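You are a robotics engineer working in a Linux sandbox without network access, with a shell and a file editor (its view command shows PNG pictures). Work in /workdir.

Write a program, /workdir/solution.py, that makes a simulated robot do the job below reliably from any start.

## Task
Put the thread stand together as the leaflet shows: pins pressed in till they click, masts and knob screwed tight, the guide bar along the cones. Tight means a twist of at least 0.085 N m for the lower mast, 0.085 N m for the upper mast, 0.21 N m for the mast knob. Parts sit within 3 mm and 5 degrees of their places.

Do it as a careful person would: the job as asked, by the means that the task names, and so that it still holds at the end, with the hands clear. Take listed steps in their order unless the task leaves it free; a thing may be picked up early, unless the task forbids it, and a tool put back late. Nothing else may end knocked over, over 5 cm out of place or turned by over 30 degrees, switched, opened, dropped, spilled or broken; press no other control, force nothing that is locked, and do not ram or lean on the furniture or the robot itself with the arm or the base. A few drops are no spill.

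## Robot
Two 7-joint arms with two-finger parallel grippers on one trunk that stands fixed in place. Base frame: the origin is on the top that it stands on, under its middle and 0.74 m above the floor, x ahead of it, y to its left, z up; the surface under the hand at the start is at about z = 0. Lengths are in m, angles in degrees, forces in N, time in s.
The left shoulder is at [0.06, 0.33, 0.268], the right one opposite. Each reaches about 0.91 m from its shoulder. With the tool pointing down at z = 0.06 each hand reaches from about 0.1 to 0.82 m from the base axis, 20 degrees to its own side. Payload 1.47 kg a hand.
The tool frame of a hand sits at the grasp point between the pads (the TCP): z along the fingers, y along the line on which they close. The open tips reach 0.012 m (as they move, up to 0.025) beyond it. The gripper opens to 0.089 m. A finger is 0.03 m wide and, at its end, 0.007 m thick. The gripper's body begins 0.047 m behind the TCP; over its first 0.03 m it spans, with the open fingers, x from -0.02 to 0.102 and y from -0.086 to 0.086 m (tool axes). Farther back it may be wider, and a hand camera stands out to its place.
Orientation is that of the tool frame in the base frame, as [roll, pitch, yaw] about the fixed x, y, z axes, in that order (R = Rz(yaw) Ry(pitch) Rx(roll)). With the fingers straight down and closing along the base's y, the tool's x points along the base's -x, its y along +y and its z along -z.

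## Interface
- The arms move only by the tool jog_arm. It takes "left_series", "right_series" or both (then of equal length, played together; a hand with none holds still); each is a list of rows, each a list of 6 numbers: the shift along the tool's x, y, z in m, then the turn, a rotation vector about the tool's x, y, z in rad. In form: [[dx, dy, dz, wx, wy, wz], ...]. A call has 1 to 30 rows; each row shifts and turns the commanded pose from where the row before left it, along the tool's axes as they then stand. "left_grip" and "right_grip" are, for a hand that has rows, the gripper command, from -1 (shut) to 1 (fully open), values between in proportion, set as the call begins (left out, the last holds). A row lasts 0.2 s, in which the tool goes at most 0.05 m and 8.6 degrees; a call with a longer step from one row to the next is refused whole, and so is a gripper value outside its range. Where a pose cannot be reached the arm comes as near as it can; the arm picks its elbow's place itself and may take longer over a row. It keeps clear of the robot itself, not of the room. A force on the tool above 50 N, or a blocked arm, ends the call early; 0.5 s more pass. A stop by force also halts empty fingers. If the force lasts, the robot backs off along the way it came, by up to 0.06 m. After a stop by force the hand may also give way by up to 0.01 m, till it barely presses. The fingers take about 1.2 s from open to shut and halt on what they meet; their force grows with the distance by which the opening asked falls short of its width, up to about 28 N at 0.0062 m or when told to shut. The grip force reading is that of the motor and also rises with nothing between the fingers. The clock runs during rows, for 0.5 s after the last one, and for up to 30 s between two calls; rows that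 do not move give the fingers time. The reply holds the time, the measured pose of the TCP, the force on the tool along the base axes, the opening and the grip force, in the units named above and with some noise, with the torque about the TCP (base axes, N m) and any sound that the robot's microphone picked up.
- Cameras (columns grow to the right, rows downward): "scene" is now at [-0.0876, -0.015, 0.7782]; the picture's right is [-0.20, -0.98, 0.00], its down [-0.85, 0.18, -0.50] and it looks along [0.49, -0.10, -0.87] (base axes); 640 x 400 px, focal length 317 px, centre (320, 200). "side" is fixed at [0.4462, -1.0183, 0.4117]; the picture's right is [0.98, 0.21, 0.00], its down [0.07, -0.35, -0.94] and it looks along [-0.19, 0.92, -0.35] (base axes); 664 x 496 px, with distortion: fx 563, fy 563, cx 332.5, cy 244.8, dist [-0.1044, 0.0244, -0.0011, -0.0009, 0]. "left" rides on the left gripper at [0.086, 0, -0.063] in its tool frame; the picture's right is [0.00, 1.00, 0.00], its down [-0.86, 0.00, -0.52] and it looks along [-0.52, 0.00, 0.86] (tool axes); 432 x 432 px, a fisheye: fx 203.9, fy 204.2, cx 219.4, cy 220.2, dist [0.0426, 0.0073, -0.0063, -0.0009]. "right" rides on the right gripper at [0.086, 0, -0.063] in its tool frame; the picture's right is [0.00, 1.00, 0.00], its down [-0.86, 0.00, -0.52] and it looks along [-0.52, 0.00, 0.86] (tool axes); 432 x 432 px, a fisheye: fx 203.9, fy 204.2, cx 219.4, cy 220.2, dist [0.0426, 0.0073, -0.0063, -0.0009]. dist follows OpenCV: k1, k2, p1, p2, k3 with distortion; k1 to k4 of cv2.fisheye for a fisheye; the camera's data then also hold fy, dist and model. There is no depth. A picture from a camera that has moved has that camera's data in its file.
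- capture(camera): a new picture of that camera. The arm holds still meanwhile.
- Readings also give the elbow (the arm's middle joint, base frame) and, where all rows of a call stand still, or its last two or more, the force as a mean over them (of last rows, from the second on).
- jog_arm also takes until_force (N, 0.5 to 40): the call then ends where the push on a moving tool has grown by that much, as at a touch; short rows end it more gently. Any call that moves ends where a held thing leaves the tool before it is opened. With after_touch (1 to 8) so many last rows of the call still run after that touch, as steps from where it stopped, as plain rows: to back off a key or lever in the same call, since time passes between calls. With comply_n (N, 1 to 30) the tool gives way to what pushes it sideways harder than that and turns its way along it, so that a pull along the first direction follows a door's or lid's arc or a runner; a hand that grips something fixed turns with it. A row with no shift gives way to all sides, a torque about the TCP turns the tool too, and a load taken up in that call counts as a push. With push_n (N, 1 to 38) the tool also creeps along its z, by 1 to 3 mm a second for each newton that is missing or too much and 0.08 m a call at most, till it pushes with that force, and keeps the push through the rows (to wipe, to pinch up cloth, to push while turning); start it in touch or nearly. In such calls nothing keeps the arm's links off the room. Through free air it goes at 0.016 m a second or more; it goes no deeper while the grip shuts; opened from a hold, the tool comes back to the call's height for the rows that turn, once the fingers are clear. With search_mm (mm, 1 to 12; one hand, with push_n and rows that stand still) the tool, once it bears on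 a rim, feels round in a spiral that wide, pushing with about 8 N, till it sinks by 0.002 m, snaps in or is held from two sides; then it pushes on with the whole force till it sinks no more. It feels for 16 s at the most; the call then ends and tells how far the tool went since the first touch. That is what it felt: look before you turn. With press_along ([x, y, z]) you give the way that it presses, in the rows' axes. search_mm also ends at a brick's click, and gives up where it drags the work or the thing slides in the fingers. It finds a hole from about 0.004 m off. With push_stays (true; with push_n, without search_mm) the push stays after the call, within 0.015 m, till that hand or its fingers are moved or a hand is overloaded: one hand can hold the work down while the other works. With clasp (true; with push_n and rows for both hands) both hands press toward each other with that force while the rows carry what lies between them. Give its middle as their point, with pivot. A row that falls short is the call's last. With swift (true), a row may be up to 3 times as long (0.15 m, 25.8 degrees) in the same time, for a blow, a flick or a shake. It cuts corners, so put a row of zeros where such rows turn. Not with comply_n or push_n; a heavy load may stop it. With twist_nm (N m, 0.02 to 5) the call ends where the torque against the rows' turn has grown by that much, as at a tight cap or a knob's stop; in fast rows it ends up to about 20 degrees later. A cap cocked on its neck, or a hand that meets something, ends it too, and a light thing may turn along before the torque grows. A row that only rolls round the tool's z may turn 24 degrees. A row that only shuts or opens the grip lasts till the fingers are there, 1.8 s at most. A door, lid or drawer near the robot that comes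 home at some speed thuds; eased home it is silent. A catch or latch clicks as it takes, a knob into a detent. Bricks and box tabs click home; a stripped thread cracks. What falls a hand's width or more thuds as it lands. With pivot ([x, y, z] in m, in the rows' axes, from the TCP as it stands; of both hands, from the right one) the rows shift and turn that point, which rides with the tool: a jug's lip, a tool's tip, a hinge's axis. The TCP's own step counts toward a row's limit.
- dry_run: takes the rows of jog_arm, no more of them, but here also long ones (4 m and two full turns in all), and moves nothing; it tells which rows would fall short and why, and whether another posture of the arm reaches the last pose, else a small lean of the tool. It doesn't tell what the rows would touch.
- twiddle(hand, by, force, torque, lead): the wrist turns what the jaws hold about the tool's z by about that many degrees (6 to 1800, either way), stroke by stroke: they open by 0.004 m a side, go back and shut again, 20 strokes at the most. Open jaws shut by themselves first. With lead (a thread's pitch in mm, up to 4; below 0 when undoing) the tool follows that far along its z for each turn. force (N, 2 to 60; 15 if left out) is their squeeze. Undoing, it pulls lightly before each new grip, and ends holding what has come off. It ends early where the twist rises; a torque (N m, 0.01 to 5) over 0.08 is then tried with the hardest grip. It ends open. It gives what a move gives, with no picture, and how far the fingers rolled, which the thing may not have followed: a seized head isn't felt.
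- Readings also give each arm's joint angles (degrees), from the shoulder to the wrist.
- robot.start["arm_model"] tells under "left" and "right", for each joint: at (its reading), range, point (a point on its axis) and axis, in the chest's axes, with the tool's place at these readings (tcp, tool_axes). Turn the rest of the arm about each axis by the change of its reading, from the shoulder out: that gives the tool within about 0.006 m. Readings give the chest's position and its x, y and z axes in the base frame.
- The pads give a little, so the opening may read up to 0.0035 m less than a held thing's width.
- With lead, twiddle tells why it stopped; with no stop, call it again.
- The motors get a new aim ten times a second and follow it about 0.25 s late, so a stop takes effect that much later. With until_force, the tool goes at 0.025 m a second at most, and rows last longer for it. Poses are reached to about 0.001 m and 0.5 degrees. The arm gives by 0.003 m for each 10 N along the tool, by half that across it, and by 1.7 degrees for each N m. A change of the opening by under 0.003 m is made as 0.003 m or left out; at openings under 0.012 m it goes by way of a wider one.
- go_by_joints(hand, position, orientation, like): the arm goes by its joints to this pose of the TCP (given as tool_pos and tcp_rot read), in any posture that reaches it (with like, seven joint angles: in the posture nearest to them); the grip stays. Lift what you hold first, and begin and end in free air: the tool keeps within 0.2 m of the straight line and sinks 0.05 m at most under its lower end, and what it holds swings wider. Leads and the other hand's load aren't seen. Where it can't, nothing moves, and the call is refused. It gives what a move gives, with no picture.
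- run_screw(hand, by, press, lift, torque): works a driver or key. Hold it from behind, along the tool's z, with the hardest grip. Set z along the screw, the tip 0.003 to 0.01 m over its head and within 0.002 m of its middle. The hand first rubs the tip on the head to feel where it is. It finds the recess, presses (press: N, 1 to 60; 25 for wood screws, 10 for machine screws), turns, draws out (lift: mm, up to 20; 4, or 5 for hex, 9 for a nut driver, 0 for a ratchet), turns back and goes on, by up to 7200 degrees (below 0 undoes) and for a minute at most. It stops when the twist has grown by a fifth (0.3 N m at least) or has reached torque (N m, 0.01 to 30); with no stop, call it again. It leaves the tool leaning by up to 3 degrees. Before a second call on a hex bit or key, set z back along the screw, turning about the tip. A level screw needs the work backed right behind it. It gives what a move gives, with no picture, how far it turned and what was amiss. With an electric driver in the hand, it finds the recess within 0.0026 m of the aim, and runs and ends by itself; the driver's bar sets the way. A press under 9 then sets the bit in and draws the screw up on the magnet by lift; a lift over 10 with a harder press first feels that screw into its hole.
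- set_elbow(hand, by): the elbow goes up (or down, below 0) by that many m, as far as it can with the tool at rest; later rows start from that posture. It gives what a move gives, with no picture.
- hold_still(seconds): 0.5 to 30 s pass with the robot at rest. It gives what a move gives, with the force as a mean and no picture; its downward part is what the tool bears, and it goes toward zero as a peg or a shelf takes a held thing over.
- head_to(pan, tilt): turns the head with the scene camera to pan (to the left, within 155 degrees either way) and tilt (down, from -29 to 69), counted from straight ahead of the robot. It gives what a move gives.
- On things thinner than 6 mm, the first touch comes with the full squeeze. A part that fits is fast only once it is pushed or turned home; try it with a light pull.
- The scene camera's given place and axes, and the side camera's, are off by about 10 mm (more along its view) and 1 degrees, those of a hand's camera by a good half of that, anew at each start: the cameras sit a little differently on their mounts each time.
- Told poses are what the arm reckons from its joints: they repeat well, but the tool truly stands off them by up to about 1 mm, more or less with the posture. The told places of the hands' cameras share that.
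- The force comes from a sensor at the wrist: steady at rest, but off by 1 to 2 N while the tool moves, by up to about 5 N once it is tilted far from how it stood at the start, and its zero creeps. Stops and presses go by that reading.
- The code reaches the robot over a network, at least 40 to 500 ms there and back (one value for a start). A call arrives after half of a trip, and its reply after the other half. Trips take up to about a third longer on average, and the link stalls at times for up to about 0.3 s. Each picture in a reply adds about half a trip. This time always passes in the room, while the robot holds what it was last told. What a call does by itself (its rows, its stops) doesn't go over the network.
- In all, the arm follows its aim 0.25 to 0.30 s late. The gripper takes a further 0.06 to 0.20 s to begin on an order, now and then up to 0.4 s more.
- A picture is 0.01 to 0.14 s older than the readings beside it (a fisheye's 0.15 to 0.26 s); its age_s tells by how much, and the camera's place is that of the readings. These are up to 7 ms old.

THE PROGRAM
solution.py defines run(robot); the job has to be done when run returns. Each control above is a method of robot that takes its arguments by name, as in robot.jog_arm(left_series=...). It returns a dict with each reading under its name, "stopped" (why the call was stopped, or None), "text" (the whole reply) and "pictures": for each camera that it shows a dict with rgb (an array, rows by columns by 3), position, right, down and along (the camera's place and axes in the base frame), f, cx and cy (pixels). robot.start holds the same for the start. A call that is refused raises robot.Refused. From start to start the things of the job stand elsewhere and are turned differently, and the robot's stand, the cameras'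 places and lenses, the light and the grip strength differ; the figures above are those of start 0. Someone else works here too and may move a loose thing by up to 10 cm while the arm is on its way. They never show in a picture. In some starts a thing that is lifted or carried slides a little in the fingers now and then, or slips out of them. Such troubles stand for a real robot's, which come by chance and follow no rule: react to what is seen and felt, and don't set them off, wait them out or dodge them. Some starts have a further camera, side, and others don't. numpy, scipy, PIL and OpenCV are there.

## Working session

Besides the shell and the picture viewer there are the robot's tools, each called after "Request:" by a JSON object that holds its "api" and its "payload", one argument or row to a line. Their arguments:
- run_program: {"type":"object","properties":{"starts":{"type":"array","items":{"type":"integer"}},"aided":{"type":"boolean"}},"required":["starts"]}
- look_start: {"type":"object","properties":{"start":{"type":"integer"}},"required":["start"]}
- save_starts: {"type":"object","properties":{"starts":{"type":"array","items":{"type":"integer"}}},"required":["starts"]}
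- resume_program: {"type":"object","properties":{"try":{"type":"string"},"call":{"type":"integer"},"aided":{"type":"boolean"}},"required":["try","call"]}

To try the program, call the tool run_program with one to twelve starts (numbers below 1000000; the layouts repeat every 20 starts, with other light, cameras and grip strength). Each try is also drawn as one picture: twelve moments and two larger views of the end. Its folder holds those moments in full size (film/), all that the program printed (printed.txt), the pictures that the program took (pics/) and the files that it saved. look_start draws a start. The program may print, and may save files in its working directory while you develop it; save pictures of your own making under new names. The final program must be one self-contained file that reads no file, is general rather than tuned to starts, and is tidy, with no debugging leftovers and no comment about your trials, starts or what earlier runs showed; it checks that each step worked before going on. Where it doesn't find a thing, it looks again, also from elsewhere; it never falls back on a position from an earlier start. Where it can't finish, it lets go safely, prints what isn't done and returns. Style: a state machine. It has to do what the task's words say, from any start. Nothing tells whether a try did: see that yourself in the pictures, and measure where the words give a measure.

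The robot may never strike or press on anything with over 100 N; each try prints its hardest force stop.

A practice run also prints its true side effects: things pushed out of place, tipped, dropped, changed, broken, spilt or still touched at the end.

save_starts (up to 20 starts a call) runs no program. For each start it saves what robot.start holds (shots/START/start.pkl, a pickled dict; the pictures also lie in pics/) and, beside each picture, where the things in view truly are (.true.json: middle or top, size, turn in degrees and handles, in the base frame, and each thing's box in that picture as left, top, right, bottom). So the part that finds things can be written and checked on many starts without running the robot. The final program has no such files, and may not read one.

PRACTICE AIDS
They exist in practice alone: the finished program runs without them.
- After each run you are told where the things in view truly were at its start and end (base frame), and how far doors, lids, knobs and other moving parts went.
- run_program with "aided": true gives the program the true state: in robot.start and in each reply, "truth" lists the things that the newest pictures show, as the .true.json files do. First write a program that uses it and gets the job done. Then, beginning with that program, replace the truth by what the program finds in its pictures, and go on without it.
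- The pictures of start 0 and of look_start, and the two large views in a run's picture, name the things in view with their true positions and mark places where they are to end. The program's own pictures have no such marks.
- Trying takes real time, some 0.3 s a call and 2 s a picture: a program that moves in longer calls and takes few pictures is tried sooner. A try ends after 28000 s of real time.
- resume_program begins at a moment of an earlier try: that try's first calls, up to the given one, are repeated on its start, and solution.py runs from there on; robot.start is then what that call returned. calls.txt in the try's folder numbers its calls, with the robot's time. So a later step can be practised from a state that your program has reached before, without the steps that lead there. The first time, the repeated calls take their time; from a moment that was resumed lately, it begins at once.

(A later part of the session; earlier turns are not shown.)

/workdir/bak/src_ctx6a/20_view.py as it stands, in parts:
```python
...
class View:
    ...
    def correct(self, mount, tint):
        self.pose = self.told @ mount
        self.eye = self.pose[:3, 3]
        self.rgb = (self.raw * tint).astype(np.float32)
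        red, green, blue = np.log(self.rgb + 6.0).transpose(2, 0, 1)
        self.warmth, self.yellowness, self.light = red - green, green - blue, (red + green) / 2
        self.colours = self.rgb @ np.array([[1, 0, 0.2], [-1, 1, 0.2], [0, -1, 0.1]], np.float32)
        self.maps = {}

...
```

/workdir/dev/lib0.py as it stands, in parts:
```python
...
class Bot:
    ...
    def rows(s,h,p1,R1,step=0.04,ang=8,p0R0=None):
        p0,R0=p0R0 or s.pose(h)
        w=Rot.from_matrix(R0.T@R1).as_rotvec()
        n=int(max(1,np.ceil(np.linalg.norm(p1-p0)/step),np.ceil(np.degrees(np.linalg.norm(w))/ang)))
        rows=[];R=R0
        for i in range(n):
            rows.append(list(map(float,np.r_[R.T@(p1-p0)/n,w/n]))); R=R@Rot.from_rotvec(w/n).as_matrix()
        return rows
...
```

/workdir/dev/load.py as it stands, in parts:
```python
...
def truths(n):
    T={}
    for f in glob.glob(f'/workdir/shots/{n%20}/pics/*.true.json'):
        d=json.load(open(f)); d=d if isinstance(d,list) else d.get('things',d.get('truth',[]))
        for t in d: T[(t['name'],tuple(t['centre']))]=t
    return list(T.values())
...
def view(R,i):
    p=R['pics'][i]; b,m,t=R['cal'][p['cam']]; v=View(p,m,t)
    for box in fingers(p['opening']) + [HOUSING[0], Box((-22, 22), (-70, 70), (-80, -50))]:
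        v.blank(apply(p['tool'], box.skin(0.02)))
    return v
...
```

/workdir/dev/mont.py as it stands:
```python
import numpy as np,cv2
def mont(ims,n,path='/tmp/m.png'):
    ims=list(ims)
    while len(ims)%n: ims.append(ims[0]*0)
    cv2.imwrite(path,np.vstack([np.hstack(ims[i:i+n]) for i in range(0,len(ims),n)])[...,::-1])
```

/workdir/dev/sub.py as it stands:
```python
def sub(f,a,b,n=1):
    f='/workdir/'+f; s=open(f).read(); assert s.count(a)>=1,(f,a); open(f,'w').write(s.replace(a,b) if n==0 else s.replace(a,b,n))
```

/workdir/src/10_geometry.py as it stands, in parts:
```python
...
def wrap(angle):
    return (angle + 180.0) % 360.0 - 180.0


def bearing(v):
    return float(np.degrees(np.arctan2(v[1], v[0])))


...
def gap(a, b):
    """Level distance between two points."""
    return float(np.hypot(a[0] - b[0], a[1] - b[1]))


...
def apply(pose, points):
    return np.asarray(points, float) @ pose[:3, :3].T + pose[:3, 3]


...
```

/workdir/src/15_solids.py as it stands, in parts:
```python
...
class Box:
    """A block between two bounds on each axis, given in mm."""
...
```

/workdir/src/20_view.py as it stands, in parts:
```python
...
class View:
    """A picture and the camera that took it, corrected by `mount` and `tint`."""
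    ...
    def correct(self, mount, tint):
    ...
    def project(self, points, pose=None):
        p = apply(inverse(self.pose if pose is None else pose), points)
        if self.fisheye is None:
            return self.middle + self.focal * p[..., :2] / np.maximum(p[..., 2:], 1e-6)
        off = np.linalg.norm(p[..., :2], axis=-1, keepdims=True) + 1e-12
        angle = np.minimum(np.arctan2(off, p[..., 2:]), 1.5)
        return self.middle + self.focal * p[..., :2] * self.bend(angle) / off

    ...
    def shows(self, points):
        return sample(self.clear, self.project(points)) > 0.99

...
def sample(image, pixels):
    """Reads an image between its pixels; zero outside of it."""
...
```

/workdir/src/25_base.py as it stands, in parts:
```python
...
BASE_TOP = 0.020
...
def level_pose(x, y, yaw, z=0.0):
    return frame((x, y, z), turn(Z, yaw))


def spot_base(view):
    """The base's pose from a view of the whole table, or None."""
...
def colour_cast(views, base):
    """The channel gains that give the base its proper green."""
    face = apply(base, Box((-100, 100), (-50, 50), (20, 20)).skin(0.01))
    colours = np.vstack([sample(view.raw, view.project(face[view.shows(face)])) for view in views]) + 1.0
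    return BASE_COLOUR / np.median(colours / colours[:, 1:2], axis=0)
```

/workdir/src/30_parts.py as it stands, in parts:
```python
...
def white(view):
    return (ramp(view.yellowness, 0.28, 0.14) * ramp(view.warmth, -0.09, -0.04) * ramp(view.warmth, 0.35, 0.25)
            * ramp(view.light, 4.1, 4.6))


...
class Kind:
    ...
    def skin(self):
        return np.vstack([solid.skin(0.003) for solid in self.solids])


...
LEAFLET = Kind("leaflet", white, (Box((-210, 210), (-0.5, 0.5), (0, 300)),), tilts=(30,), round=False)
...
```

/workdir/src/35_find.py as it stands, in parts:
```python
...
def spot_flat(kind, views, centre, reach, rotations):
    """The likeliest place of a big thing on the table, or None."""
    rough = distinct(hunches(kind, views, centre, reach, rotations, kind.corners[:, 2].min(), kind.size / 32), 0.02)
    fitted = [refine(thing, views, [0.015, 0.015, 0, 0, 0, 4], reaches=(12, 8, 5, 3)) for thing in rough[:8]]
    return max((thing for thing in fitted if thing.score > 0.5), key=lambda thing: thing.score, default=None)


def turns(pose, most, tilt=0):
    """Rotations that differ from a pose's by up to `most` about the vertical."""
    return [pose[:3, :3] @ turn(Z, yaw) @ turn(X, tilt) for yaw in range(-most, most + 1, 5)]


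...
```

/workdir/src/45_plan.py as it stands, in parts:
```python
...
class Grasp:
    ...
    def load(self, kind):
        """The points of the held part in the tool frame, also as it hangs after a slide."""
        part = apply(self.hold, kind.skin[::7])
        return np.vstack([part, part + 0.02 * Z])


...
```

Request:
{"api": "run_program", "payload": {
  "starts": [200,210,218,219,203,217,205,208]
}}

```text
start 200: the program ran to its end; ended at 1332 s after 463 calls; force stops 0; side effects: none; picture: runs/045_start200/film.png
truly, at the start (base frame, m): thread stand base middle [0.253, -0.079, 0.017], turned -97.0 degrees; cone holder middle [0.216, 0.298, 0.026], turned 168.0 degrees; quilting thread cone middle [0.348, -0.398, 0.058], turned 82.0 degrees; cone holder middle [0.311, 0.224, 0.026], turned -171.0 degrees; quilting thread cone middle [0.428, -0.514, 0.022], turned 87.0 degrees; cone holder middle [0.389, 0.052, 0.023], turned -25.0 degrees; quilting thread cone middle [0.424, -0.206, 0.022], turned -34.0 degrees; stand pincushion middle [0.254, 0.099, 0.027], turned -133.0 degrees; guide bar middle [0.166, -0.361, 0.022], turned -97.0 degrees; cone pin middle [0.387, 0.242, 0.053], turned -97.0 degrees; cone pin middle [0.379, 0.177, 0.053], turned -97.0 degrees; cone pin middle [0.371, 0.113, 0.053], turned -97.0 degrees; lower mast middle [0.246, -0.285, 0.067], turned -97.0 degrees; upper mast middle [0.226, -0.454, 0.06], turned -97.0 degrees; mast knob middle [0.233, -0.339, 0.019], turned 171.0 degrees; pin board middle [0.309, 0.186, 0.011], turned -97.0 degrees
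truly, at the end (base frame, m): thread stand base middle [0.253, -0.079, 0.017], turned -97.0 degrees; cone holder middle [0.208, -0.16, 0.041], turned -171.0 degrees; quilting thread cone middle [0.229, 0.009, 0.076], turned 152.0 degrees; cone holder middle [0.218, -0.076, 0.041], turned 126.0 degrees; quilting thread cone middle [0.219, -0.076, 0.076], turned 147.0 degrees; cone holder middle [0.228, 0.01, 0.041], turned -44.0 degrees; quilting thread cone middle [0.208, -0.16, 0.076], turned 16.0 degrees; stand pincushion middle [0.283, -0.165, 0.039], turned -157.0 degrees; guide bar middle [0.297, -0.084, 0.209], turned 83.0 degrees; cone pin middle [0.208, -0.16, 0.051], turned -102.0 degrees; cone pin middle [0.228, 0.009, 0.051], turned -133.0 degrees; cone pin middle [0.218, -0.075, 0.051], turned -132.0 degrees; lower mast middle [0.298, -0.085, 0.079], turned -69.0 degrees; upper mast middle [0.298, -0.085, 0.172], turned -10.0 degrees; mast knob middle [0.298, -0.085, 0.224], turned -147.0 degrees; cone board middle [0.253, -0.371, 0.011], turned -97.0 degrees
Setback with the middle holder: stopped in row 7 (left hand): the held thing left the tool; the commanded pose is now the measured one
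The thread stand is together.

start 210: the program ran to its end; ended at 24 s after 15 calls; force stops 0; side effects: none; picture: runs/045_start210/film.png
truly, at the start (base frame, m): thread stand base middle [0.272, -0.011, 0.017], turned -88.0 degrees; cone holder middle [0.131, 0.418, 0.018], turned 10.0 degrees; quilting thread cone middle [0.405, -0.192, 0.058], turned 126.0 degrees; cone holder middle [0.304, 0.306, 0.026], turned 104.0 degrees; quilting thread cone middle [0.389, -0.42, 0.058], turned -115.0 degrees; cone holder middle [0.219, 0.183, 0.026], turned -88.0 degrees; quilting thread cone middle [0.478, -0.281, 0.05], turned -94.0 degrees; stand pincushion middle [0.294, 0.209, 0.027], turned 23.0 degrees; guide bar middle [0.227, -0.302, 0.022], turned -88.0 degrees; cone pin middle [0.357, 0.327, 0.053], turned -88.0 degrees; cone pin middle [0.359, 0.262, 0.053], turned -88.0 degrees; cone pin middle [0.361, 0.197, 0.053], turned -88.0 degrees; lower mast middle [0.295, -0.215, 0.067], turned -88.0 degrees; upper mast middle [0.3, -0.385, 0.06], turned -88.0 degrees; mast knob middle [0.275, -0.344, 0.019], turned -174.0 degrees; thread stand leaflet middle [0.523, 0.118, 0.133], turned -88.0 degrees
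truly, at the end (base frame, m): thread stand base middle [0.272, -0.011, 0.017], turned -88.0 degrees; cone holder middle [0.131, 0.418, 0.018], turned 10.0 degrees; quilting thread cone middle [0.405, -0.192, 0.058], turned 126.0 degrees; cone holder middle [0.304, 0.306, 0.026], turned 104.0 degrees; quilting thread cone middle [0.389, -0.42, 0.058], turned -115.0 degrees; cone holder middle [0.219, 0.183, 0.026], turned -88.0 degrees; quilting thread cone middle [0.478, -0.281, 0.05], turned -94.0 degrees; stand pincushion middle [0.294, 0.209, 0.027], turned 23.0 degrees; guide bar middle [0.227, -0.302, 0.022], turned -88.0 degrees; cone pin middle [0.357, 0.327, 0.053], turned -88.0 degrees; cone pin middle [0.359, 0.262, 0.053], turned -88.0 degrees; cone pin middle [0.361, 0.197, 0.053], turned -88.0 degrees; lower mast middle [0.295, -0.215, 0.067], turned -88.0 degrees; upper mast middle [0.3, -0.385, 0.06], turned -88.0 degrees; mast knob middle [0.275, -0.344, 0.019], turned -174.0 degrees; cone board middle [0.315, -0.299, 0.011], turned -88.0 degrees
Not done: left pin, middle pin, right pin, left holder, middle holder, right holder, pincushion, lower mast, red cone, yellow cone, blue cone, upper mast, guide bar, knob (the base and the leaflet are not in sight)

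start 218: the program ran to its end; ended at 1195 s after 396 calls; force stops 0; side effects: none; picture: runs/045_start218/film.png
truly, at the start (base frame, m): thread stand base middle [0.275, 0.026, 0.017], turned -84.0 degrees; cone holder middle [0.209, 0.445, 0.018], turned 149.0 degrees; quilting thread cone middle [0.501, -0.225, 0.05], turned 153.0 degrees; cone holder middle [0.212, 0.291, 0.026], turned -84.0 degrees; quilting thread cone middle [0.533, -0.299, 0.022], turned 108.0 degrees; cone holder middle [0.268, 0.369, 0.026], turned 150.0 degrees; quilting thread cone middle [0.432, -0.137, 0.058], turned 154.0 degrees; stand pincushion middle [0.39, 0.371, 0.023], turned -159.0 degrees; guide bar middle [0.251, -0.268, 0.022], turned -84.0 degrees; cone pin middle [0.335, 0.369, 0.053], turned -84.0 degrees; cone pin middle [0.342, 0.304, 0.053], turned -84.0 degrees; cone pin middle [0.348, 0.239, 0.053], turned -84.0 degrees; lower mast middle [0.312, -0.177, 0.067], turned -84.0 degrees; upper mast middle [0.33, -0.346, 0.06], turned -84.0 degrees; mast knob middle [0.341, -0.24, 0.019], turned -56.0 degrees; thread stand leaflet middle [0.576, 0.078, 0.133], turned -81.0 degrees
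truly, at the end (base frame, m): thread stand base middle [0.275, 0.026, 0.017], turned -84.0 degrees; cone holder middle [0.248, -0.062, 0.041], turned 42.0 degrees; quilting thread cone middle [0.231, 0.107, 0.076], turned -157.0 degrees; cone holder middle [0.231, 0.107, 0.041], turned -112.0 degrees; quilting thread cone middle [0.239, 0.022, 0.076], turned 177.0 degrees; cone holder middle [0.24, 0.023, 0.041], turned 87.0 degrees; quilting thread cone middle [0.248, -0.064, 0.076], turned 177.0 degrees; stand pincushion middle [0.322, -0.052, 0.039], turned 133.0 degrees; guide bar middle [0.319, 0.031, 0.209], turned -85.0 degrees; cone pin middle [0.248, -0.063, 0.051], turned -155.0 degrees; cone pin middle [0.24, 0.022, 0.051], turned -140.0 degrees; cone pin middle [0.231, 0.107, 0.051], turned -124.0 degrees; lower mast middle [0.319, 0.03, 0.079], turned -68.0 degrees; upper mast middle [0.319, 0.03, 0.172], turned -21.0 degrees; mast knob middle [0.319, 0.03, 0.224], turned -34.0 degrees; pin board middle [0.272, 0.297, 0.011], turned -84.0 degrees
Setback with the lower mast: the part is not where it was
The thread stand is together.

start 219: the program ran to its end; ended at 1135 s after 391 calls; force stops 0; side effects: none; picture: runs/045_start219/film.png
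truly, at the start (base frame, m): thread stand base middle [0.226, -0.087, 0.017], turned -78.0 degrees; cone holder middle [-0.004, 0.192, 0.018], turned 63.0 degrees; quilting thread cone middle [0.382, -0.302, 0.058], turned -2.0 degrees; cone holder middle [0.186, 0.257, 0.026], turned 106.0 degrees; quilting thread cone middle [0.452, -0.436, 0.058], turned -145.0 degrees; cone holder middle [0.138, 0.093, 0.026], turned -78.0 degrees; quilting thread cone middle [0.387, -0.219, 0.058], turned -171.0 degrees; stand pincushion middle [0.324, 0.168, 0.023], turned -118.0 degrees; guide bar middle [0.236, -0.382, 0.022], turned -78.0 degrees; cone pin middle [0.247, 0.26, 0.053], turned -78.0 degrees; cone pin middle [0.261, 0.197, 0.053], turned -78.0 degrees; cone pin middle [0.275, 0.133, 0.053], turned -78.0 degrees; lower mast middle [0.286, -0.284, 0.067], turned -78.0 degrees; upper mast middle [0.322, -0.45, 0.06], turned -78.0 degrees; mast knob middle [0.302, -0.528, 0.011], turned 90.0 degrees; thread stand leaflet middle [0.544, -0.141, 0.133], turned -73.0 degrees
truly, at the end (base frame, m): thread stand base middle [0.226, -0.087, 0.017], turned -78.0 degrees; cone holder middle [0.192, -0.096, 0.041], turned -88.0 degrees; quilting thread cone middle [0.173, -0.012, 0.076], turned 69.0 degrees; cone holder middle [0.209, -0.178, 0.041], turned 133.0 degrees; quilting thread cone middle [0.191, -0.096, 0.076], turned -69.0 degrees; cone holder middle [0.174, -0.012, 0.041], turned -74.0 degrees; quilting thread cone middle [0.207, -0.179, 0.076], turned -137.0 degrees; stand pincushion middle [0.282, -0.159, 0.039], turned -152.0 degrees; guide bar middle [0.271, -0.078, 0.209], turned 101.0 degrees; cone pin middle [0.21, -0.178, 0.051], turned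 -127.0 degrees; cone pin middle [0.174, -0.012, 0.051], turned -112.0 degrees; cone pin middle [0.192, -0.095, 0.051], turned -80.0 degrees; lower mast middle [0.27, -0.078, 0.079], turned -34.0 degrees; upper mast middle [0.27, -0.078, 0.172], turned -7.0 degrees; mast knob middle [0.27, -0.078, 0.224], turned 126.0 degrees; cone board middle [0.322, -0.363, 0.011], turned -78.0 degrees
Setback with the middle holder: stopped in row 30 (left hand): the held thing left the tool; the commanded pose is now the measured one
Setback with the upper mast: stopped in row 12 (right hand): the held thing left the tool; the commanded pose is now the measured one
The thread stand is together.

start 203: the program ran to its end; ended at 1271 s after 442 calls; force stops 0; side effects: none; picture: runs/045_start203/film.png
truly, at the start (base frame, m): thread stand base middle [0.284, -0.106, 0.017], turned -96.0 degrees; cone holder middle [0.181, 0.331, 0.018], turned -97.0 degrees; quilting thread cone middle [0.451, -0.453, 0.05], turned -7.0 degrees; cone holder middle [0.275, 0.167, 0.026], turned -96.0 degrees; quilting thread cone middle [0.434, -0.592, 0.022], turned -135.0 degrees; cone holder middle [0.347, 0.18, 0.026], turned 57.0 degrees; quilting thread cone middle [0.378, -0.38, 0.058], turned -130.0 degrees; stand pincushion middle [0.315, 0.09, 0.027], turned 0.0 degrees; guide bar middle [0.203, -0.389, 0.022], turned -96.0 degrees; cone pin middle [0.41, 0.219, 0.053], turned -96.0 degrees; cone pin middle [0.404, 0.154, 0.053], turned -96.0 degrees; cone pin middle [0.398, 0.089, 0.053], turned -96.0 degrees; lower mast middle [0.281, -0.311, 0.067], turned -96.0 degrees; upper mast middle [0.265, -0.48, 0.06], turned -96.0 degrees; mast knob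 middle [0.262, -0.373, 0.019], turned 25.0 degrees; pin board middle [0.334, 0.161, 0.011], turned -96.0 degrees
truly, at the end (base frame, m): thread stand base middle [0.284, -0.106, 0.017], turned -95.0 degrees; cone holder middle [0.24, -0.187, 0.041], turned 144.0 degrees; quilting thread cone middle [0.257, -0.018, 0.077], turned 63.0 degrees; cone holder middle [0.249, -0.103, 0.041], turned -127.0 degrees; quilting thread cone middle [0.249, -0.102, 0.076], turned -15.0 degrees; cone holder middle [0.257, -0.018, 0.041], turned 18.0 degrees; quilting thread cone middle [0.241, -0.187, 0.076], turned -84.0 degrees; stand pincushion middle [0.316, -0.191, 0.039], turned -26.0 degrees; guide bar middle [0.329, -0.11, 0.209], turned 84.0 degrees; cone pin middle [0.241, -0.187, 0.051], turned -146.0 degrees; cone pin middle [0.249, -0.102, 0.051], turned -129.0 degrees; cone pin middle [0.257, -0.018, 0.051], turned -117.0 degrees; lower mast middle [0.328, -0.11, 0.079], turned -65.0 degrees; upper mast middle [0.328, -0.11, 0.172], turned -27.0 degrees; mast knob middle [0.328, -0.11, 0.224], turned 18.0 degrees; cone board middle [0.29, -0.398, 0.011], turned -96.0 degrees
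Setback with the knob: the part does not go on
The thread stand is together.

start 217: the program ran to its end; ended at 1155 s after 416 calls; force stops 0; side effects: none; picture: runs/045_start217/film.png
truly, at the start (base frame, m): thread stand base middle [0.234, 0.044, 0.017], turned -90.0 degrees; cone holder middle [0.224, 0.472, 0.018], turned 91.0 degrees; quilting thread cone middle [0.324, -0.243, 0.058], turned 11.0 degrees; cone holder middle [0.2, 0.314, 0.026], turned -90.0 degrees; quilting thread cone middle [0.35, -0.353, 0.058], turned 37.0 degrees; cone holder middle [0.188, 0.239, 0.026], turned -90.0 degrees; quilting thread cone middle [0.347, -0.155, 0.058], turned -90.0 degrees; stand pincushion middle [0.265, 0.279, 0.027], turned -90.0 degrees; guide bar middle [0.179, -0.246, 0.022], turned -90.0 degrees; cone pin middle [0.331, 0.378, 0.053], turned -90.0 degrees; cone pin middle [0.33, 0.313, 0.053], turned -90.0 degrees; cone pin middle [0.33, 0.248, 0.053], turned -90.0 degrees; lower mast middle [0.249, -0.161, 0.067], turned -90.0 degrees; upper mast middle [0.248, -0.331, 0.06], turned -90.0 degrees; mast knob middle [0.246, -0.273, 0.019], turned 151.0 degrees; thread stand leaflet middle [0.52, 0.121, 0.133], turned -88.0 degrees
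truly, at the end (base frame, m): thread stand base middle [0.234, 0.044, 0.017], turned -90.0 degrees; cone holder middle [0.199, 0.044, 0.041], turned -24.0 degrees; quilting thread cone middle [0.199, 0.131, 0.076], turned 23.0 degrees; cone holder middle [0.199, 0.13, 0.041], turned -135.0 degrees; quilting thread cone middle [0.199, 0.044, 0.076], turned 110.0 degrees; cone holder middle [0.199, -0.041, 0.041], turned -107.0 degrees; quilting thread cone middle [0.198, -0.043, 0.076], turned -62.0 degrees; stand pincushion middle [0.273, -0.038, 0.039], turned -105.0 degrees; guide bar middle [0.279, 0.043, 0.209], turned -90.0 degrees; cone pin middle [0.198, -0.041, 0.051], turned -165.0 degrees; cone pin middle [0.199, 0.044, 0.051], turned -150.0 degrees; cone pin middle [0.199, 0.129, 0.051], turned -135.0 degrees; lower mast middle [0.279, 0.044, 0.079], turned -75.0 degrees; upper mast middle [0.279, 0.044, 0.172], turned -43.0 degrees; mast knob middle [0.279, 0.044, 0.224], turned 143.0 degrees; pin board middle [0.26, 0.314, 0.011], turned -90.0 degrees
Setback with the pincushion: the part is not in its place
The thread stand is together.

start 205: the program ran to its end; ended at 1244 s after 401 calls; force stops 0; side effects: none; picture: runs/045_start205/film.png
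truly, at the start (base frame, m): thread stand base middle [0.293, -0.127, 0.017], turned -87.0 degrees; cone holder middle [0.094, 0.215, 0.018], turned -134.0 degrees; quilting thread cone middle [0.404, -0.418, 0.058], turned -114.0 degrees; cone holder middle [0.242, 0.14, 0.026], turned -87.0 degrees; quilting thread cone middle [0.541, -0.577, 0.022], turned 46.0 degrees; cone holder middle [0.397, 0.03, 0.024], turned -84.0 degrees; quilting thread cone middle [0.506, -0.404, 0.05], turned -123.0 degrees; stand pincushion middle [0.29, 0.212, 0.027], turned -175.0 degrees; guide bar middle [0.257, -0.42, 0.022], turned -87.0 degrees; cone pin middle [0.368, 0.213, 0.053], turned -87.0 degrees; cone pin middle [0.371, 0.148, 0.053], turned -87.0 degrees; cone pin middle [0.375, 0.083, 0.053], turned -87.0 degrees; lower mast middle [0.322, -0.331, 0.067], turned -87.0 degrees; upper mast middle [0.332, -0.501, 0.06], turned -87.0 degrees; mast knob middle [0.302, -0.428, 0.019], turned -169.0 degrees; thread stand leaflet middle [0.594, -0.105, 0.133], turned -89.0 degrees
truly, at the end (base frame, m): thread stand base middle [0.293, -0.128, 0.017], turned -87.0 degrees; cone holder middle [0.263, -0.215, 0.041], turned -67.0 degrees; quilting thread cone middle [0.252, -0.046, 0.076], turned -48.0 degrees; cone holder middle [0.252, -0.045, 0.041], turned -93.0 degrees; quilting thread cone middle [0.256, -0.13, 0.076], turned -117.0 degrees; cone holder middle [0.257, -0.13, 0.041], turned -91.0 degrees; quilting thread cone middle [0.262, -0.216, 0.076], turned -91.0 degrees; stand pincushion middle [0.338, -0.207, 0.039], turned 143.0 degrees; guide bar middle [0.338, -0.125, 0.209], turned 94.0 degrees; cone pin middle [0.263, -0.215, 0.051], turned -105.0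 degrees; cone pin middle [0.258, -0.13, 0.051], turned -127.0 degrees; cone pin middle [0.253, -0.045, 0.051], turned -113.0 degrees; lower mast middle [0.337, -0.125, 0.079], turned -56.0 degrees; upper mast middle [0.337, -0.125, 0.172], turned -19.0 degrees; mast knob middle [0.337, -0.125, 0.224], turned -115.0 degrees; cone board middle [0.344, -0.415, 0.011], turned -87.0 degrees
Setback with the lower mast: the part is not where it was
The thread stand is together.

start 208: the program ran to its end; ended at 1514 s after 674 calls; force stops 0; side effects: none; picture: runs/045_start208/film.png
truly, at the start (base frame, m): thread stand base middle [0.279, -0.146, 0.017], turned -56.0 degrees; cone holder middle [-0.076, 0.08, 0.018], turned 149.0 degrees; quilting thread cone middle [0.641, -0.251, 0.022], turned -66.0 degrees; cone holder middle [0.098, 0.057, 0.026], turned -56.0 degrees; quilting thread cone middle [0.649, -0.489, 0.022], turned 25.0 degrees; cone holder middle [0.131, -0.012, 0.026], turned -56.0 degrees; quilting thread cone middle [0.486, -0.245, 0.058], turned -56.0 degrees; stand pincushion middle [0.18, 0.034, 0.027], turned -97.0 degrees; guide bar middle [0.399, -0.416, 0.022], turned -56.0 degrees; cone pin middle [0.169, 0.184, 0.053], turned -56.0 degrees; cone pin middle [0.206, 0.13, 0.053], turned -56.0 degrees; cone pin middle [0.242, 0.077, 0.053], turned -56.0 degrees; lower mast middle [0.409, -0.306, 0.067], turned -56.0 degrees; upper mast middle [0.505, -0.446, 0.06], turned -56.0 degrees; mast knob middle [0.455, -0.377, 0.019], turned -56.0 degrees; thread stand leaflet middle [0.499, 0.031, 0.133], turned -59.0 degrees
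truly, at the end (base frame, m): thread stand base middle [0.279, -0.146, 0.017], turned -56.0 degrees; cone holder middle [0.298, -0.236, 0.041], turned -47.0 degrees; quilting thread cone middle [0.204, -0.096, 0.076], turned 58.0 degrees; cone holder middle [0.251, -0.165, 0.041], turned -101.0 degrees; quilting thread cone middle [0.25, -0.166, 0.076], turned -101.0 degrees; cone holder middle [0.203, -0.095, 0.041], turned -77.0 degrees; quilting thread cone middle [0.3, -0.236, 0.076], turned -46.0 degrees; stand pincushion middle [0.358, -0.192, 0.039], turned -142.0 degrees; guide bar middle [0.317, -0.121, 0.209], turned -57.0 degrees; cone pin middle [0.298, -0.236, 0.051], turned -38.0 degrees; cone pin middle [0.25, -0.166, 0.051], turned -63.0 degrees; cone pin middle [0.203, -0.096, 0.051], turned -70.0 degrees; lower mast middle [0.317, -0.121, 0.079], turned -23.0 degrees; upper mast middle [0.317, -0.121, 0.172], turned 5.0 degrees; mast knob middle [0.317, -0.121, 0.224], turned -18.0 degrees
Setback with the middle pin: something is in the fingers' way
Setback with the right holder: the left arm fell short
The thread stand is together.
```

```bash
cd /workdir && cp solution.py bak/solution_045.py; ls runs/045_start210/pics; cat src/25_base.py; sed -n 1,75p src/20_view.py
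```

```text
000_left.json
000_left.png
000_right.json
000_right.png
000_scene.json
000_scene.png
000_side.json
000_side.png
009_scene.json
009_scene.png
011_scene.json
011_scene.png
013_scene.json
013_scene.png
015_scene.json
015_scene.png
017_scene.json
017_scene.png
# ---------------------------------------------------------------- the stand's base
# Its frame has x along the long side, to the left, and y from the stud to the holes.

BASE = Box((-125, 125), (-75, 75), (0, 20))
BASE_TOP = 0.020
HOLES = np.array([[x, 0.035, BASE_TOP] for x in (0.085, 0.0, -0.085)])
STUD = np.array([0.0, -0.045, BASE_TOP])
RING = np.array([-0.082, -0.040, BASE_TOP])
BORE = Drum((0, 8.5))
BASE_COLOUR = np.array([0.887, 1.0, 0.819])


def level_pose(x, y, yaw, z=0.0):
    return frame((x, y, z), turn(Z, yaw))


def spot_base(view):
    """The base's pose from a view of the whole table, or None."""
    cell = 0.003
    grid = np.stack(np.meshgrid(np.arange(-0.1, 0.8, cell), np.arange(-0.7, 0.7, cell), [BASE_TOP]), -1)[:, :, 0]
    pixels = view.project(grid)
    green = (sample(view.warmth, pixels) < -0.01) & (sample(view.yellowness, pixels) > 0.08)
    green = cv2.morphologyEx(green.astype(np.uint8), cv2.MORPH_OPEN, np.ones((5, 5)))
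    for contour in cv2.findContours(green, cv2.RETR_EXTERNAL, cv2.CHAIN_APPROX_SIMPLE)[0]:
        centre, size, angle = cv2.minAreaRect(contour)
        filled = cv2.contourArea(contour) > 0.8 * size[0] * size[1]
        if filled and np.allclose(np.sort(size) * cell, (0.15, 0.25), atol=0.025):
            x, y = grid[0, 0, :2] + cell * np.array(centre)
            return level_pose(x, y, (angle + 90.0 * (size[0] < size[1])) % 180.0)
    return None


def trace_sides(view, base, reach):
    points, tangents = rim(BASE.corners, apply(inverse(base), view.eye), 0.03)
    upper = points[:, 2] > BASE_TOP - 1e-4
    return trace(view, -view.colours[..., 0], base, points[upper], tangents[upper], reach, 8.0)


def trace_holes(view, base, reach):
    rims = [rim(BORE.corners + hole, apply(inverse(base), view.eye), 0.008) for hole in HOLES]
    return trace(view, -view.light, base, *map(np.vstack, zip(*rims)), reach, 0.1)


def calibrate(views, base):
    """Fits the base's pose and a hand camera's mount to views of the base; also gives the share that fits."""
    spread = [0.03, 0.03, 0.1] + [0.01] * 3 + [0.02] * 3 + [1.0]
    guess, start = np.zeros(10), base

    def poses(v):
        return start @ twisted([v[0], v[1], 0, 0, 0, v[2]]), twisted(v[3:9])

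    for reach, holes in ((40, False), (20, False), (10, False), (5, False), (3, True), (2, True)):
        if holes and reach == 3:
            half_turn = frame(rotation=turn(Z, 180))
            sharp = [sum(trace_holes(v, pose, 2).weight.sum() for v in views) for pose in (base, base @ half_turn)]
            start = base = base @ half_turn if sharp[1] > sharp[0] else base
            guess[:3] = 0.0
        sides = [trace_sides(view, base, reach) for view in views]
        bores = [trace_holes(view, base, reach) for view in views if holes]

        def misfit(v):
            pose, mount = poses(v)
            return np.concatenate([t.misfit(pose, t.view.told @ mount, v[9]) for t in sides]
                                  + [t.misfit(pose, t.view.told @ mount) for t in bores]) * min(1.0, 3.0 / reach)

        guess = solve(misfit, guess, spread)
        base, mount = poses(guess)
        for view in views:
            view.correct(mount, 1.0)
    errors = misfit(guess)
    return base, mount, float(np.mean(np.abs(errors[errors != 0]) < 1.0))


def colour_cast(views, base):
    """The channel gains that give the base its proper green."""
    face = apply(base, Box((-100, 100), (-50, 50), (20, 20)).skin(0.01))
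    colours = np.vstack([sample(view.raw, view.project(face[view.shows(face)])) for view in views]) + 1.0
    return BASE_COLOUR / np.median(colours / colours[:, 1:2], axis=0)
# ---------------------------------------------------------------- pictures

class View:
    """A picture and the camera that took it, corrected by `mount` and `tint`."""

    def __init__(self, picture, mount=np.eye(4), tint=1.0):
        axes = np.column_stack([picture[key] for key in ("right", "down", "along")])
        self.told = frame(picture["position"], Rotation.from_matrix(axes).as_matrix())
        self.focal = np.array([picture["f"], picture.get("fy", picture["f"])])
        self.middle = np.array([picture["cx"], picture["cy"]])
        self.fisheye = picture["dist"] if picture.get("model") == "fisheye" else None
        self.raw = picture["rgb"]
        self.clear = np.zeros(self.raw.shape[:2], np.float32)
        self.clear[3:-3, 3:-3] = 1.0
        if self.fisheye is not None:
            rows, columns = np.indices(self.clear.shape)
            self.clear *= np.hypot(columns - self.middle[0], rows - self.middle[1]) < 1.13 * self.focal[0]
        self.correct(mount, tint)

    def correct(self, mount, tint):
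        self.pose = self.told @ mount
        self.eye = self.pose[:3, 3]
        rgb = cv2.GaussianBlur((self.raw * tint).astype(np.float32), (0, 0), 0.7)
        red, green, blue = np.log(rgb + 6.0).transpose(2, 0, 1)
        self.warmth, self.yellowness, self.light = red - green, green - blue, (red + green) / 2
        self.colours = rgb @ np.array([[1, 0, 0.2], [-1, 1, 0.2], [0, -1, 0.1]], np.float32)
        self.maps = {}

    def bend(self, angle):
        return angle * np.polyval([*self.fisheye[::-1], 1.0], angle ** 2)

    def project(self, points, pose=None):
        p = apply(inverse(self.pose if pose is None else pose), points)
        if self.fisheye is None:
            return self.middle + self.focal * p[..., :2] / np.maximum(p[..., 2:], 1e-6)
        off = np.linalg.norm(p[..., :2], axis=-1, keepdims=True) + 1e-12
        angle = np.minimum(np.arctan2(off, p[..., 2:]), 1.5)
        return self.middle + self.focal * p[..., :2] * self.bend(angle) / off

    def usual(self, image, size, scale):
        """The median of each pixel's surroundings, leaving out what is hidden."""
        nearest = distance_transform_edt(self.clear == 0, return_distances=False, return_indices=True)
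        filled = np.clip(image[tuple(nearest)] * scale + 20, 0, 255).astype(np.uint8)
        return (cv2.medianBlur(filled, size) - 20.0) / scale

    def shows(self, points):
        return sample(self.clear, self.project(points)) > 0.99

    def blank(self, points):
        """Marks the picture as hidden within the hull of these points."""
        hull = cv2.convexHull(self.project(points).round().astype(np.int32))
        cv2.fillConvexPoly(self.clear, hull, 0.0)
        cv2.polylines(self.clear, [hull], True, 0.0, 5)

    def without(self, things):
        """The same view, with what these things cover marked as hidden."""
        view = copy(self)
        view.clear = self.clear.copy()
        for thing in things:
            view.blank(apply(thing.pose, thing.kind.corners))
        return view


def sample(image, pixels):
    """Reads an image between its pixels; zero outside of it."""
    listed = pixels.reshape(-1, 2).astype(np.float32)
    width = 1024
    padded = np.vstack([listed, np.zeros((width - len(listed) % width, 2), np.float32)])
    values = cv2.remap(image, padded.reshape(-1, width, 2), None, cv2.INTER_LINEAR)
    return values.reshape(len(padded), -1)[:len(listed)].reshape(pixels.shape[:-1] + image.shape[2:])


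def rim(corners, eye, spacing=0.015):
    """Points on the outline of a convex solid seen from `eye`, and the way the outline runs."""
    rays = (corners - eye) @ swing(Z, corners.mean(axis=0) - eye)
```

```bash
cd /workdir && cat > dev/scn.py <<'E'
exec(open('/workdir/dev/load.py').read())
def pic(f):
    p=json.load(open(f[:-4]+'.json')); p['rgb']=cv2.imread(f)[...,::-1].copy(); return p
E
cat > /tmp/k.py <<'E'
exec(open('/workdir/dev/scn.py').read())
F=sorted(glob.glob('/workdir/runs/045_start210/pics/*scene.png')); ims=[]
for f in F:
    v=View(pic(f)); b=spot_base(v); px=v.project(np.array([[.272,-.011,.02],[.25,-.06,.02],[.3,.05,.02],[.15,0,0]]))
    print(f[-13:],None if b is None else b[:2,3],sample(v.warmth,px),sample(v.yellowness,px),sample(v.raw,px)[0])
v=View(pic(F[1])); m=((v.warmth<-.01)&(v.yellowness>.08))[...,None]*np.uint8([255,255,255])
cv2.imwrite('/tmp/m.png',np.hstack([v.raw[...,::-1],m]))
E
python /tmp/k.py
```

```text
000_scene.png None [0.05 0.07 0.07 0.26] [0.36 0.34 0.35 0.55] [206 195 133]
009_scene.png None [0.06 0.07 0.07 0.24] [0.35 0.32 0.35 0.56] [211 198 137]
011_scene.png None [0.07 0.08 0.07 0.23] [0.34 0.33 0.34 0.51] [215 201 142]
013_scene.png None [0.04 0.05 0.06 0.36] [0.36 0.36 0.37 0.61] [183 174 119]
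015_scene.png None [0.04 0.05 0.05 0.32] [0.36 0.35 0.35 0.59] [195 186 128]
017_scene.png None [0.06 0.09 0.07 0.2 ] [0.34 0.32 0.33 0.5 ] [218 204 142]
```

View /tmp/m.png

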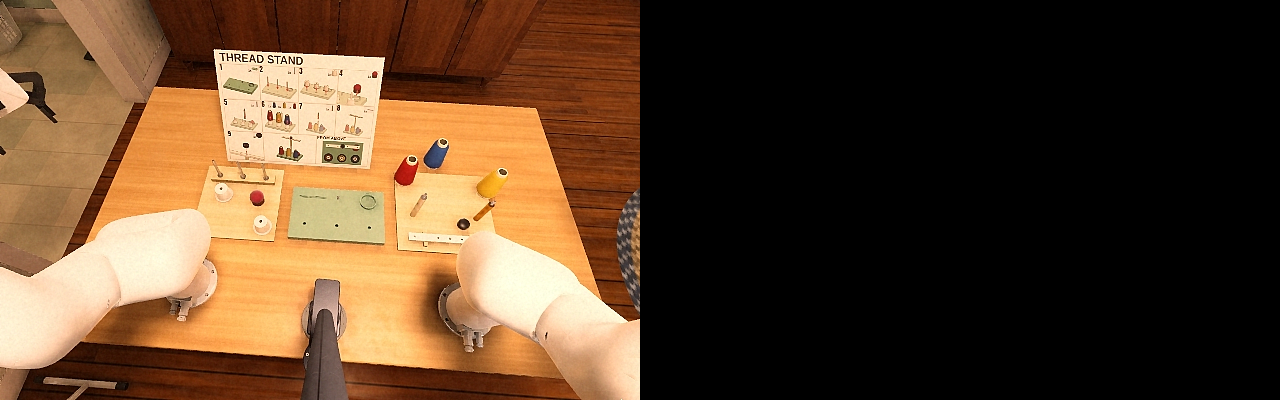

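Request:
{"api": "save_starts", "payload": {
  "starts": [300,301,302,303,304,305,306,307,308,309,310,311,312,313,314,315,316,317,318,319]
}}

```text
shots/300: start.pkl, pics/000_scene.true.json, pics/000_right.true.json, pics/000_left.true.json, pics/000_side.true.json
shots/301: start.pkl, pics/000_scene.true.json, pics/000_right.true.json, pics/000_left.true.json, pics/000_side.true.json
shots/302: start.pkl, pics/000_scene.true.json, pics/000_right.true.json, pics/000_left.true.json, pics/000_side.true.json
shots/303: start.pkl, pics/000_scene.true.json, pics/000_right.true.json, pics/000_left.true.json, pics/000_side.true.json
shots/304: start.pkl, pics/000_scene.true.json, pics/000_right.true.json, pics/000_left.true.json, pics/000_side.true.json
shots/305: start.pkl, pics/000_scene.true.json, pics/000_right.true.json, pics/000_left.true.json, pics/000_side.true.json
shots/306: start.pkl, pics/000_scene.true.json, pics/000_right.true.json, pics/000_left.true.json, pics/000_side.true.json
shots/307: start.pkl, pics/000_scene.true.json, pics/000_right.true.json, pics/000_left.true.json, pics/000_side.true.json
shots/308: start.pkl, pics/000_scene.true.json, pics/000_right.true.json, pics/000_left.true.json, pics/000_side.true.json
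shots/309: start.pkl, pics/000_scene.true.json, pics/000_right.true.json, pics/000_left.true.json, pics/000_side.true.json
shots/310: start.pkl, pics/000_scene.true.json, pics/000_right.true.json, pics/000_left.true.json, pics/000_side.true.json
shots/311: start.pkl, pics/000_scene.true.json, pics/000_right.true.json, pics/000_left.true.json, pics/000_side.true.json
shots/312: start.pkl, pics/000_scene.true.json, pics/000_right.true.json, pics/000_left.true.json, pics/000_side.true.json
shots/313: start.pkl, pics/000_scene.true.json, pics/000_right.true.json, pics/000_left.true.json, pics/000_side.true.json
shots/314: start.pkl, pics/000_scene.true.json, pics/000_right.true.json, pics/000_left.true.json, pics/000_side.true.json
shots/315: start.pkl, pics/000_scene.true.json, pics/000_right.true.json, pics/000_left.true.json, pics/000_side.true.json
shots/316: start.pkl, pics/000_scene.true.json, pics/000_right.true.json, pics/000_left.true.json, pics/000_side.true.json
shots/317: start.pkl, pics/000_scene.true.json, pics/000_right.true.json, pics/000_left.true.json, pics/000_side.true.json
shots/318: start.pkl, pics/000_scene.true.json, pics/000_right.true.json, pics/000_left.true.json, pics/000_side.true.json
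shots/319: start.pkl, pics/000_scene.true.json, pics/000_right.true.json, pics/000_left.true.json, pics/000_side.true.json
```

```bash
cd /workdir && ls shots | wc -l && ls shots/300 shots/300/pics | tr '\n' ' '
```

```text
40
shots/300: pics start.pkl  shots/300/pics: 000_left.json 000_left.png 000_left.true.json 000_right.json 000_right.png 000_right.true.json 000_scene.json 000_scene.png 000_scene.true.json 000_side.json 000_side.png 000_side.true.json 
```

```bash
cd /workdir; cat >> dev/scn.py <<'E'
def scene_files():
    D={}
    for d in sorted(glob.glob('/workdir/shots/*'))+sorted(glob.glob('/workdir/runs/*_start*')):
        try: n=int(d.split('start')[-1].split('/')[-1])
        except: continue
        F=sorted(glob.glob(d+'/pics/*scene.png'))
        if F and (n not in D or len(F)>1): D[n]=F[min(1,len(F)-1)]
    return D
def true_of(n,name): return [t for t in truths(n) if t['name']==name][0]
E
cat > /tmp/k.py <<'E'
exec(open('/workdir/dev/scn.py').read())
D=scene_files(); rows=[]; H=[]
for n,f in sorted(D.items()):
    t=true_of(n,'thread stand base'); b=level_pose(*t['centre'][:2],t['yaw']); face=apply(b,Box((-90,90),(-45,45),(20,20)).skin(.01))
    v=View(pic(f)); px=v.project(face); tp=v.project(apply(b,Box((-200,200),(-110,110),(0,0)).skin(.02)))
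    rows.append((n,np.median(sample(v.warmth,px)),np.median(sample(v.yellowness,px)),np.median(sample(v.raw,px)[:,1]),np.percentile(sample(v.warmth,tp),70)))
    for c in('left','right'):
        g=f.rsplit('/',1)[0]+'/000_%s.png'%c
        try: v=View(pic(g))
        except: continue
        px=v.project(face[v.shows(face)])
        if len(px)>40: H.append((n,np.percentile(sample(v.warmth,px),30),np.percentile(sample(v.yellowness,px),40),np.median(sample(v.raw,px)[:,1])))
for A in (np.array(rows),np.array(H)):
    print(len(A)); print(np.percentile(A[:,1:],[0,2,10,50,90,98,100],axis=0).T)
    for k in (1,2,3): o=np.argsort(A[:,k]); print(k,A[o[:4],0],A[o[-4:],0])
print([np.round(h,2) for h in H if h[0]==210])
E
python /tmp/k.py
```

```text
112
[[ -0.19  -0.18  -0.16  -0.12  -0.08  -0.06   0.06]
 [  0.12   0.14   0.17   0.21   0.25   0.3    0.34]
 [ 64.   141.88 156.1  180.   201.   212.95 226.  ]
 [  0.13   0.16   0.18   0.24   0.29   0.32   0.37]]
1 [ 59. 205.  49.  70.] [ 43.  30.  52. 210.]
2 [208.  47.  15.  34.] [ 43.  52.  13. 210.]
3 [ 13. 316.  46. 101.] [104.  59. 111.  40.]
215
[[ -0.21  -0.16  -0.14  -0.1   -0.06  -0.04  -0.  ]
 [  0.04   0.07   0.11   0.17   0.21   0.25   0.28]
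 [105.   151.84 173.   201.   227.   252.72 255.  ]]
1 [200.  66.  48.  15.] [116. 125.  74.  52.]
2 [109. 200.  74. 308.] [ 54.  54. 103.   4.]
3 [15. 66. 49. 66.] [  1.  74.  52. 119.]
[array([210.  ,  -0.08,   0.22, 186.  ]), array([210.  ,  -0.09,   0.14, 208.  ])]
```

```bash
cd /workdir && cat > /tmp/e.py <<'E'
s=open('src/25_base.py').read()
a=s.index('def spot_base'); b=s.index('def trace_sides')
s=s[:a]+'''def spot_base(view):
    """The base's pose from a view of the whole table, or None: in any light it is greener than what is round it."""
    cell, found = 0.003, []
    grid = np.stack(np.meshgrid(np.arange(-0.1, 0.8, cell), np.arange(-0.7, 0.7, cell), [BASE_TOP]), -1)[:, :, 0]
    warmth = np.where(view.shows(grid), sample(view.warmth, view.project(grid)), np.inf)
    for limit in np.arange(-0.4, 0.4, 0.015):
        patches = cv2.morphologyEx(np.uint8(warmth < limit), cv2.MORPH_OPEN, np.ones((5, 5)))
        for contour in cv2.findContours(patches, cv2.RETR_LIST, cv2.CHAIN_APPROX_SIMPLE)[0]:
            centre, size, angle = cv2.minAreaRect(contour)
            misfit = np.abs(np.sort(size) * cell - (0.15, 0.25)).max()
            if misfit < 0.025 and (filled := cv2.contourArea(contour) / np.prod(size)) > 0.8:
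                x, y = grid[0, 0, :2] + cell * np.array(centre)
                found.append((10 * misfit - filled + limit, x, y, (angle + 90.0 * (size[0] < size[1])) % 180.0))
    return level_pose(*min(found)[1:]) if found else None


'''+s[b:]
open('src/25_base.py','w').write(s)
E
python /tmp/e.py; cat > dev/ov.py <<'E'
exec(open('/workdir/dev/scn.py').read())
D=scene_files(); part=int(sys.argv[1]); mode=sys.argv[2]; out=[]; bad=[]
for n,f in sorted(D.items())[part::int(sys.argv[3])]:
    t=true_of(n,'thread stand base'); lf=true_of(n,'thread stand leaflet'); p=pic(f); rng=np.random.default_rng(n); g=np.ones(3)
    if mode=='cast':
        w=rng.choice([-.17,.17]); g=np.exp([w,0,-w]+rng.normal(0,.03,3))*rng.choice([.6,1,1.2]); p['rgb']=np.clip(p['rgb']*g,0,255).astype(np.uint8)
    v=View(p); b=spot_base(v); tag='%d%s%s'%(n,'*'*('000_' in f),'' if mode!='cast' else np.round(g,1))
    if b is None: bad.append(tag+':base'); continue
    v.correct(np.eye(4),colour_cast([v],b)); s=spot_flat(LEAFLET,[v],apply(b,-0.28*Y),0.3,turns(b,30,30))
    if not s: bad.append(tag+':leaf'); continue
    r=(1000*gap(b[:3,3],np.array(t['centre'])),abs(wrap(2*(bearing(b[:3,0])-t['yaw']))/2),1000*gap(s.centre,np.array(lf['centre'])),s.score); out.append(r)
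    if r[0]>45 or r[2]>70: bad.append(tag+str(np.round(r,1)))
print(mode,len(out),np.percentile(out,[0,50,95,100],axis=0).T.round(2).tolist(),bad)
E
export OMP_NUM_THREADS=1 OPENBLAS_NUM_THREADS=1; time (timeout 200 python dev/ov.py 0 plain 1 > /tmp/w1.txt 2>&1 & timeout 200 python dev/ov.py 0 cast 1 > /tmp/w2.txt 2>&1; wait); cat /tmp/w1.txt /tmp/w2.txt
```

```text
Traceback (most recent call last):
  File "/workdir/dev/ov.py", line 4, in <module>
    t=true_of(n,'thread stand base'); lf=true_of(n,'thread stand leaflet'); p=pic(f); rng=np.random.default_rng(n); g=np.ones(3)
                                         ~~~~~~~^^^^^^^^^^^^^^^^^^^^^^^^^^
  File "<string>", line 12, in true_of
IndexError: list index out of range
Traceback (most recent call last):
  File "/workdir/dev/ov.py", line 4, in <module>
    t=true_of(n,'thread stand base'); lf=true_of(n,'thread stand leaflet'); p=pic(f); rng=np.random.default_rng(n); g=np.ones(3)
                                         ~~~~~~~^^^^^^^^^^^^^^^^^^^^^^^^^^
  File "<string>", line 12, in true_of
IndexError: list index out of range
real	0m0.930s
user	0m1.666s
sys	0m0.092s
```

```bash
cd /workdir && python - <<'E'
s=open('dev/scn.py').read()
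s=s.replace("def true_of(n,name): return [t for t in truths(n) if t['name']==name][0]","def true_of(n,name): return ([t for t in truths(n) if t['name']==name]+[None])[0]")
open('dev/scn.py','w').write(s)
s=open('dev/ov.py').read()
s=s.replace("1000*gap(s.centre,np.array(lf['centre'])),","1000*gap(s.centre,np.array(lf['centre'])) if lf else 0,")
open('dev/ov.py','w').write(s)
E
export OMP_NUM_THREADS=1 OPENBLAS_NUM_THREADS=1; time (timeout 200 python dev/ov.py 0 plain 1 > /tmp/w1.txt 2>&1 & timeout 200 python dev/ov.py 0 cast 1 > /tmp/w2.txt 2>&1; wait); cat /tmp/w1.txt /tmp/w2.txt
```

```text
plain 109 [[0.91, 12.14, 25.01, 31.41], [0.0, 0.48, 1.29, 2.0], [0.0, 17.09, 42.0, 54.87], [0.51, 0.93, 1.0, 1.0]] ['13:leaf', '302*:leaf', '310*:leaf']
cast 87 [[0.94, 12.61, 25.08, 31.44], [0.0, 0.54, 1.29, 2.0], [0.0, 17.49, 41.09, 49.67], [0.51, 0.89, 0.99, 1.0]] ['4[1.4 1.3 1. ]:leaf', '13[1.3 1.2 1. ]:leaf', '15[1.5 1.1 1. ]:leaf', '31[1.4 1.2 1. ]:leaf', '40[1.4 1.2 1. ]:leaf', '41[1.4 1.2 1. ]:leaf', '50[1.4 1.2 1. ]:leaf', '76[1.5 1.2 1. ]:leaf', '80[1.4 1.2 1. ]:leaf', '100[1.4 1.2 1. ]:leaf', '104[1.4 1.2 1. ]:leaf', '106[1.4 1.2 1. ]:leaf', '110[1.4 1.2 1. ]:leaf', '115[1.3 1.2 1. ]:leaf', '133[1.4 1.2 1. ]:leaf', '153[1.4 1.2 1. ]:leaf', '208[1.4 1.2 1. ]:leaf', '217[1.4 1.2 1. ]:leaf', '218[1.4 1.2 1. ]:leaf', '219[1.  1.2 1.6]:leaf', '302*[1.4 1.1 1. ]:leaf', '307*[1.2 1.  0.8]:leaf', '308*[1.4 1.1 1. ]:leaf', '310*[0.8 1.  1.2]:leaf', '315*[1.4 1.2 1. ]:leaf']
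real	0m28.660s
user	0m55.976s
sys	0m0.320s
```

```bash
cd /workdir && cat > /tmp/e.py <<'E'
exec(open('dev/sub.py').read())
sub('src/20_view.py','''        rgb = cv2.GaussianBlur((self.raw * tint).astype(np.float32), (0, 0), 0.7)
''','''        rgb = (self.raw * tint).astype(np.float32)
        rgb = np.where(self.raw > 250, rgb.max(axis=2, keepdims=True), rgb)  # what is burnt out stays white
        rgb = cv2.GaussianBlur(rgb, (0, 0), 0.7)
''')
E
python /tmp/e.py
cat > /tmp/k.py <<'E'
exec(open('/workdir/dev/scn.py').read())
D=scene_files(); ims=[]
for n in (13,302,310):
    v=View(pic(D[n])); b=spot_base(v); t=colour_cast([v],b); v.correct(np.eye(4),t); lf=true_of(n,'thread stand leaflet'); px=v.project(np.array(lf['centre'])+np.random.default_rng(0).normal(0,.03,(200,3)))
    print(n,D[n],t,[np.percentile(sample(c,px),[25,50,75]) for c in (v.warmth,v.yellowness,v.light)])
    ims.append(cv2.resize(np.vstack([v.raw[...,::-1],np.uint8(white(v)[...,None]*[255,255,255])]),None,fx=.66,fy=.66))
cv2.imwrite('/tmp/m.png',np.hstack(ims))
E
export OMP_NUM_THREADS=1 OPENBLAS_NUM_THREADS=1; python /tmp/k.py; (timeout 200 python dev/ov.py 0 plain 1 > /tmp/w1.txt 2>&1 & timeout 200 python dev/ov.py 0 cast 1 > /tmp/w2.txt 2>&1; wait); cat /tmp/w1.txt /tmp/w2.txt
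```

```text
13 /workdir/runs/030_start13/pics/256_scene.png [1.   1.   1.15] [array([0.04, 0.06, 0.08]), array([-0.1 , -0.1 , -0.05]), array([5.42, 5.54, 5.56])]
plain 109 [[0.91, 12.14, 25.01, 31.41], [0.0, 0.48, 1.29, 2.0], [0.0, 16.33, 40.87, 54.87], [0.53, 0.93, 1.0, 1.0]] ['13:leaf', '302*:leaf', '310*:leaf']
cast 108 [[0.94, 12.76, 24.91, 31.44], [0.0, 0.5, 1.29, 2.0], [0.0, 17.21, 42.14, 59.95], [0.55, 0.93, 1.0, 1.0]] ['13[1.3 1.2 1. ]:leaf', '208[1.4 1.2 1. ]:leaf', '302*[1.4 1.1 1. ]:leaf', '310*[0.8 1.  1.2]:leaf']Traceback (most recent call last):
  File "/tmp/k.py", line 4, in <module>
    v=View(pic(D[n])); b=spot_base(v); t=colour_cast([v],b); v.correct(np.eye(4),t); lf=true_of(n,'thread stand leaflet'); px=v.project(np.array(lf['centre'])+np.random.default_rng(0).normal(0,.03,(200,3)))
                                                                                                                                                 ~~^^^^^^^^^^
TypeError: 'NoneType' object is not subscriptable
```

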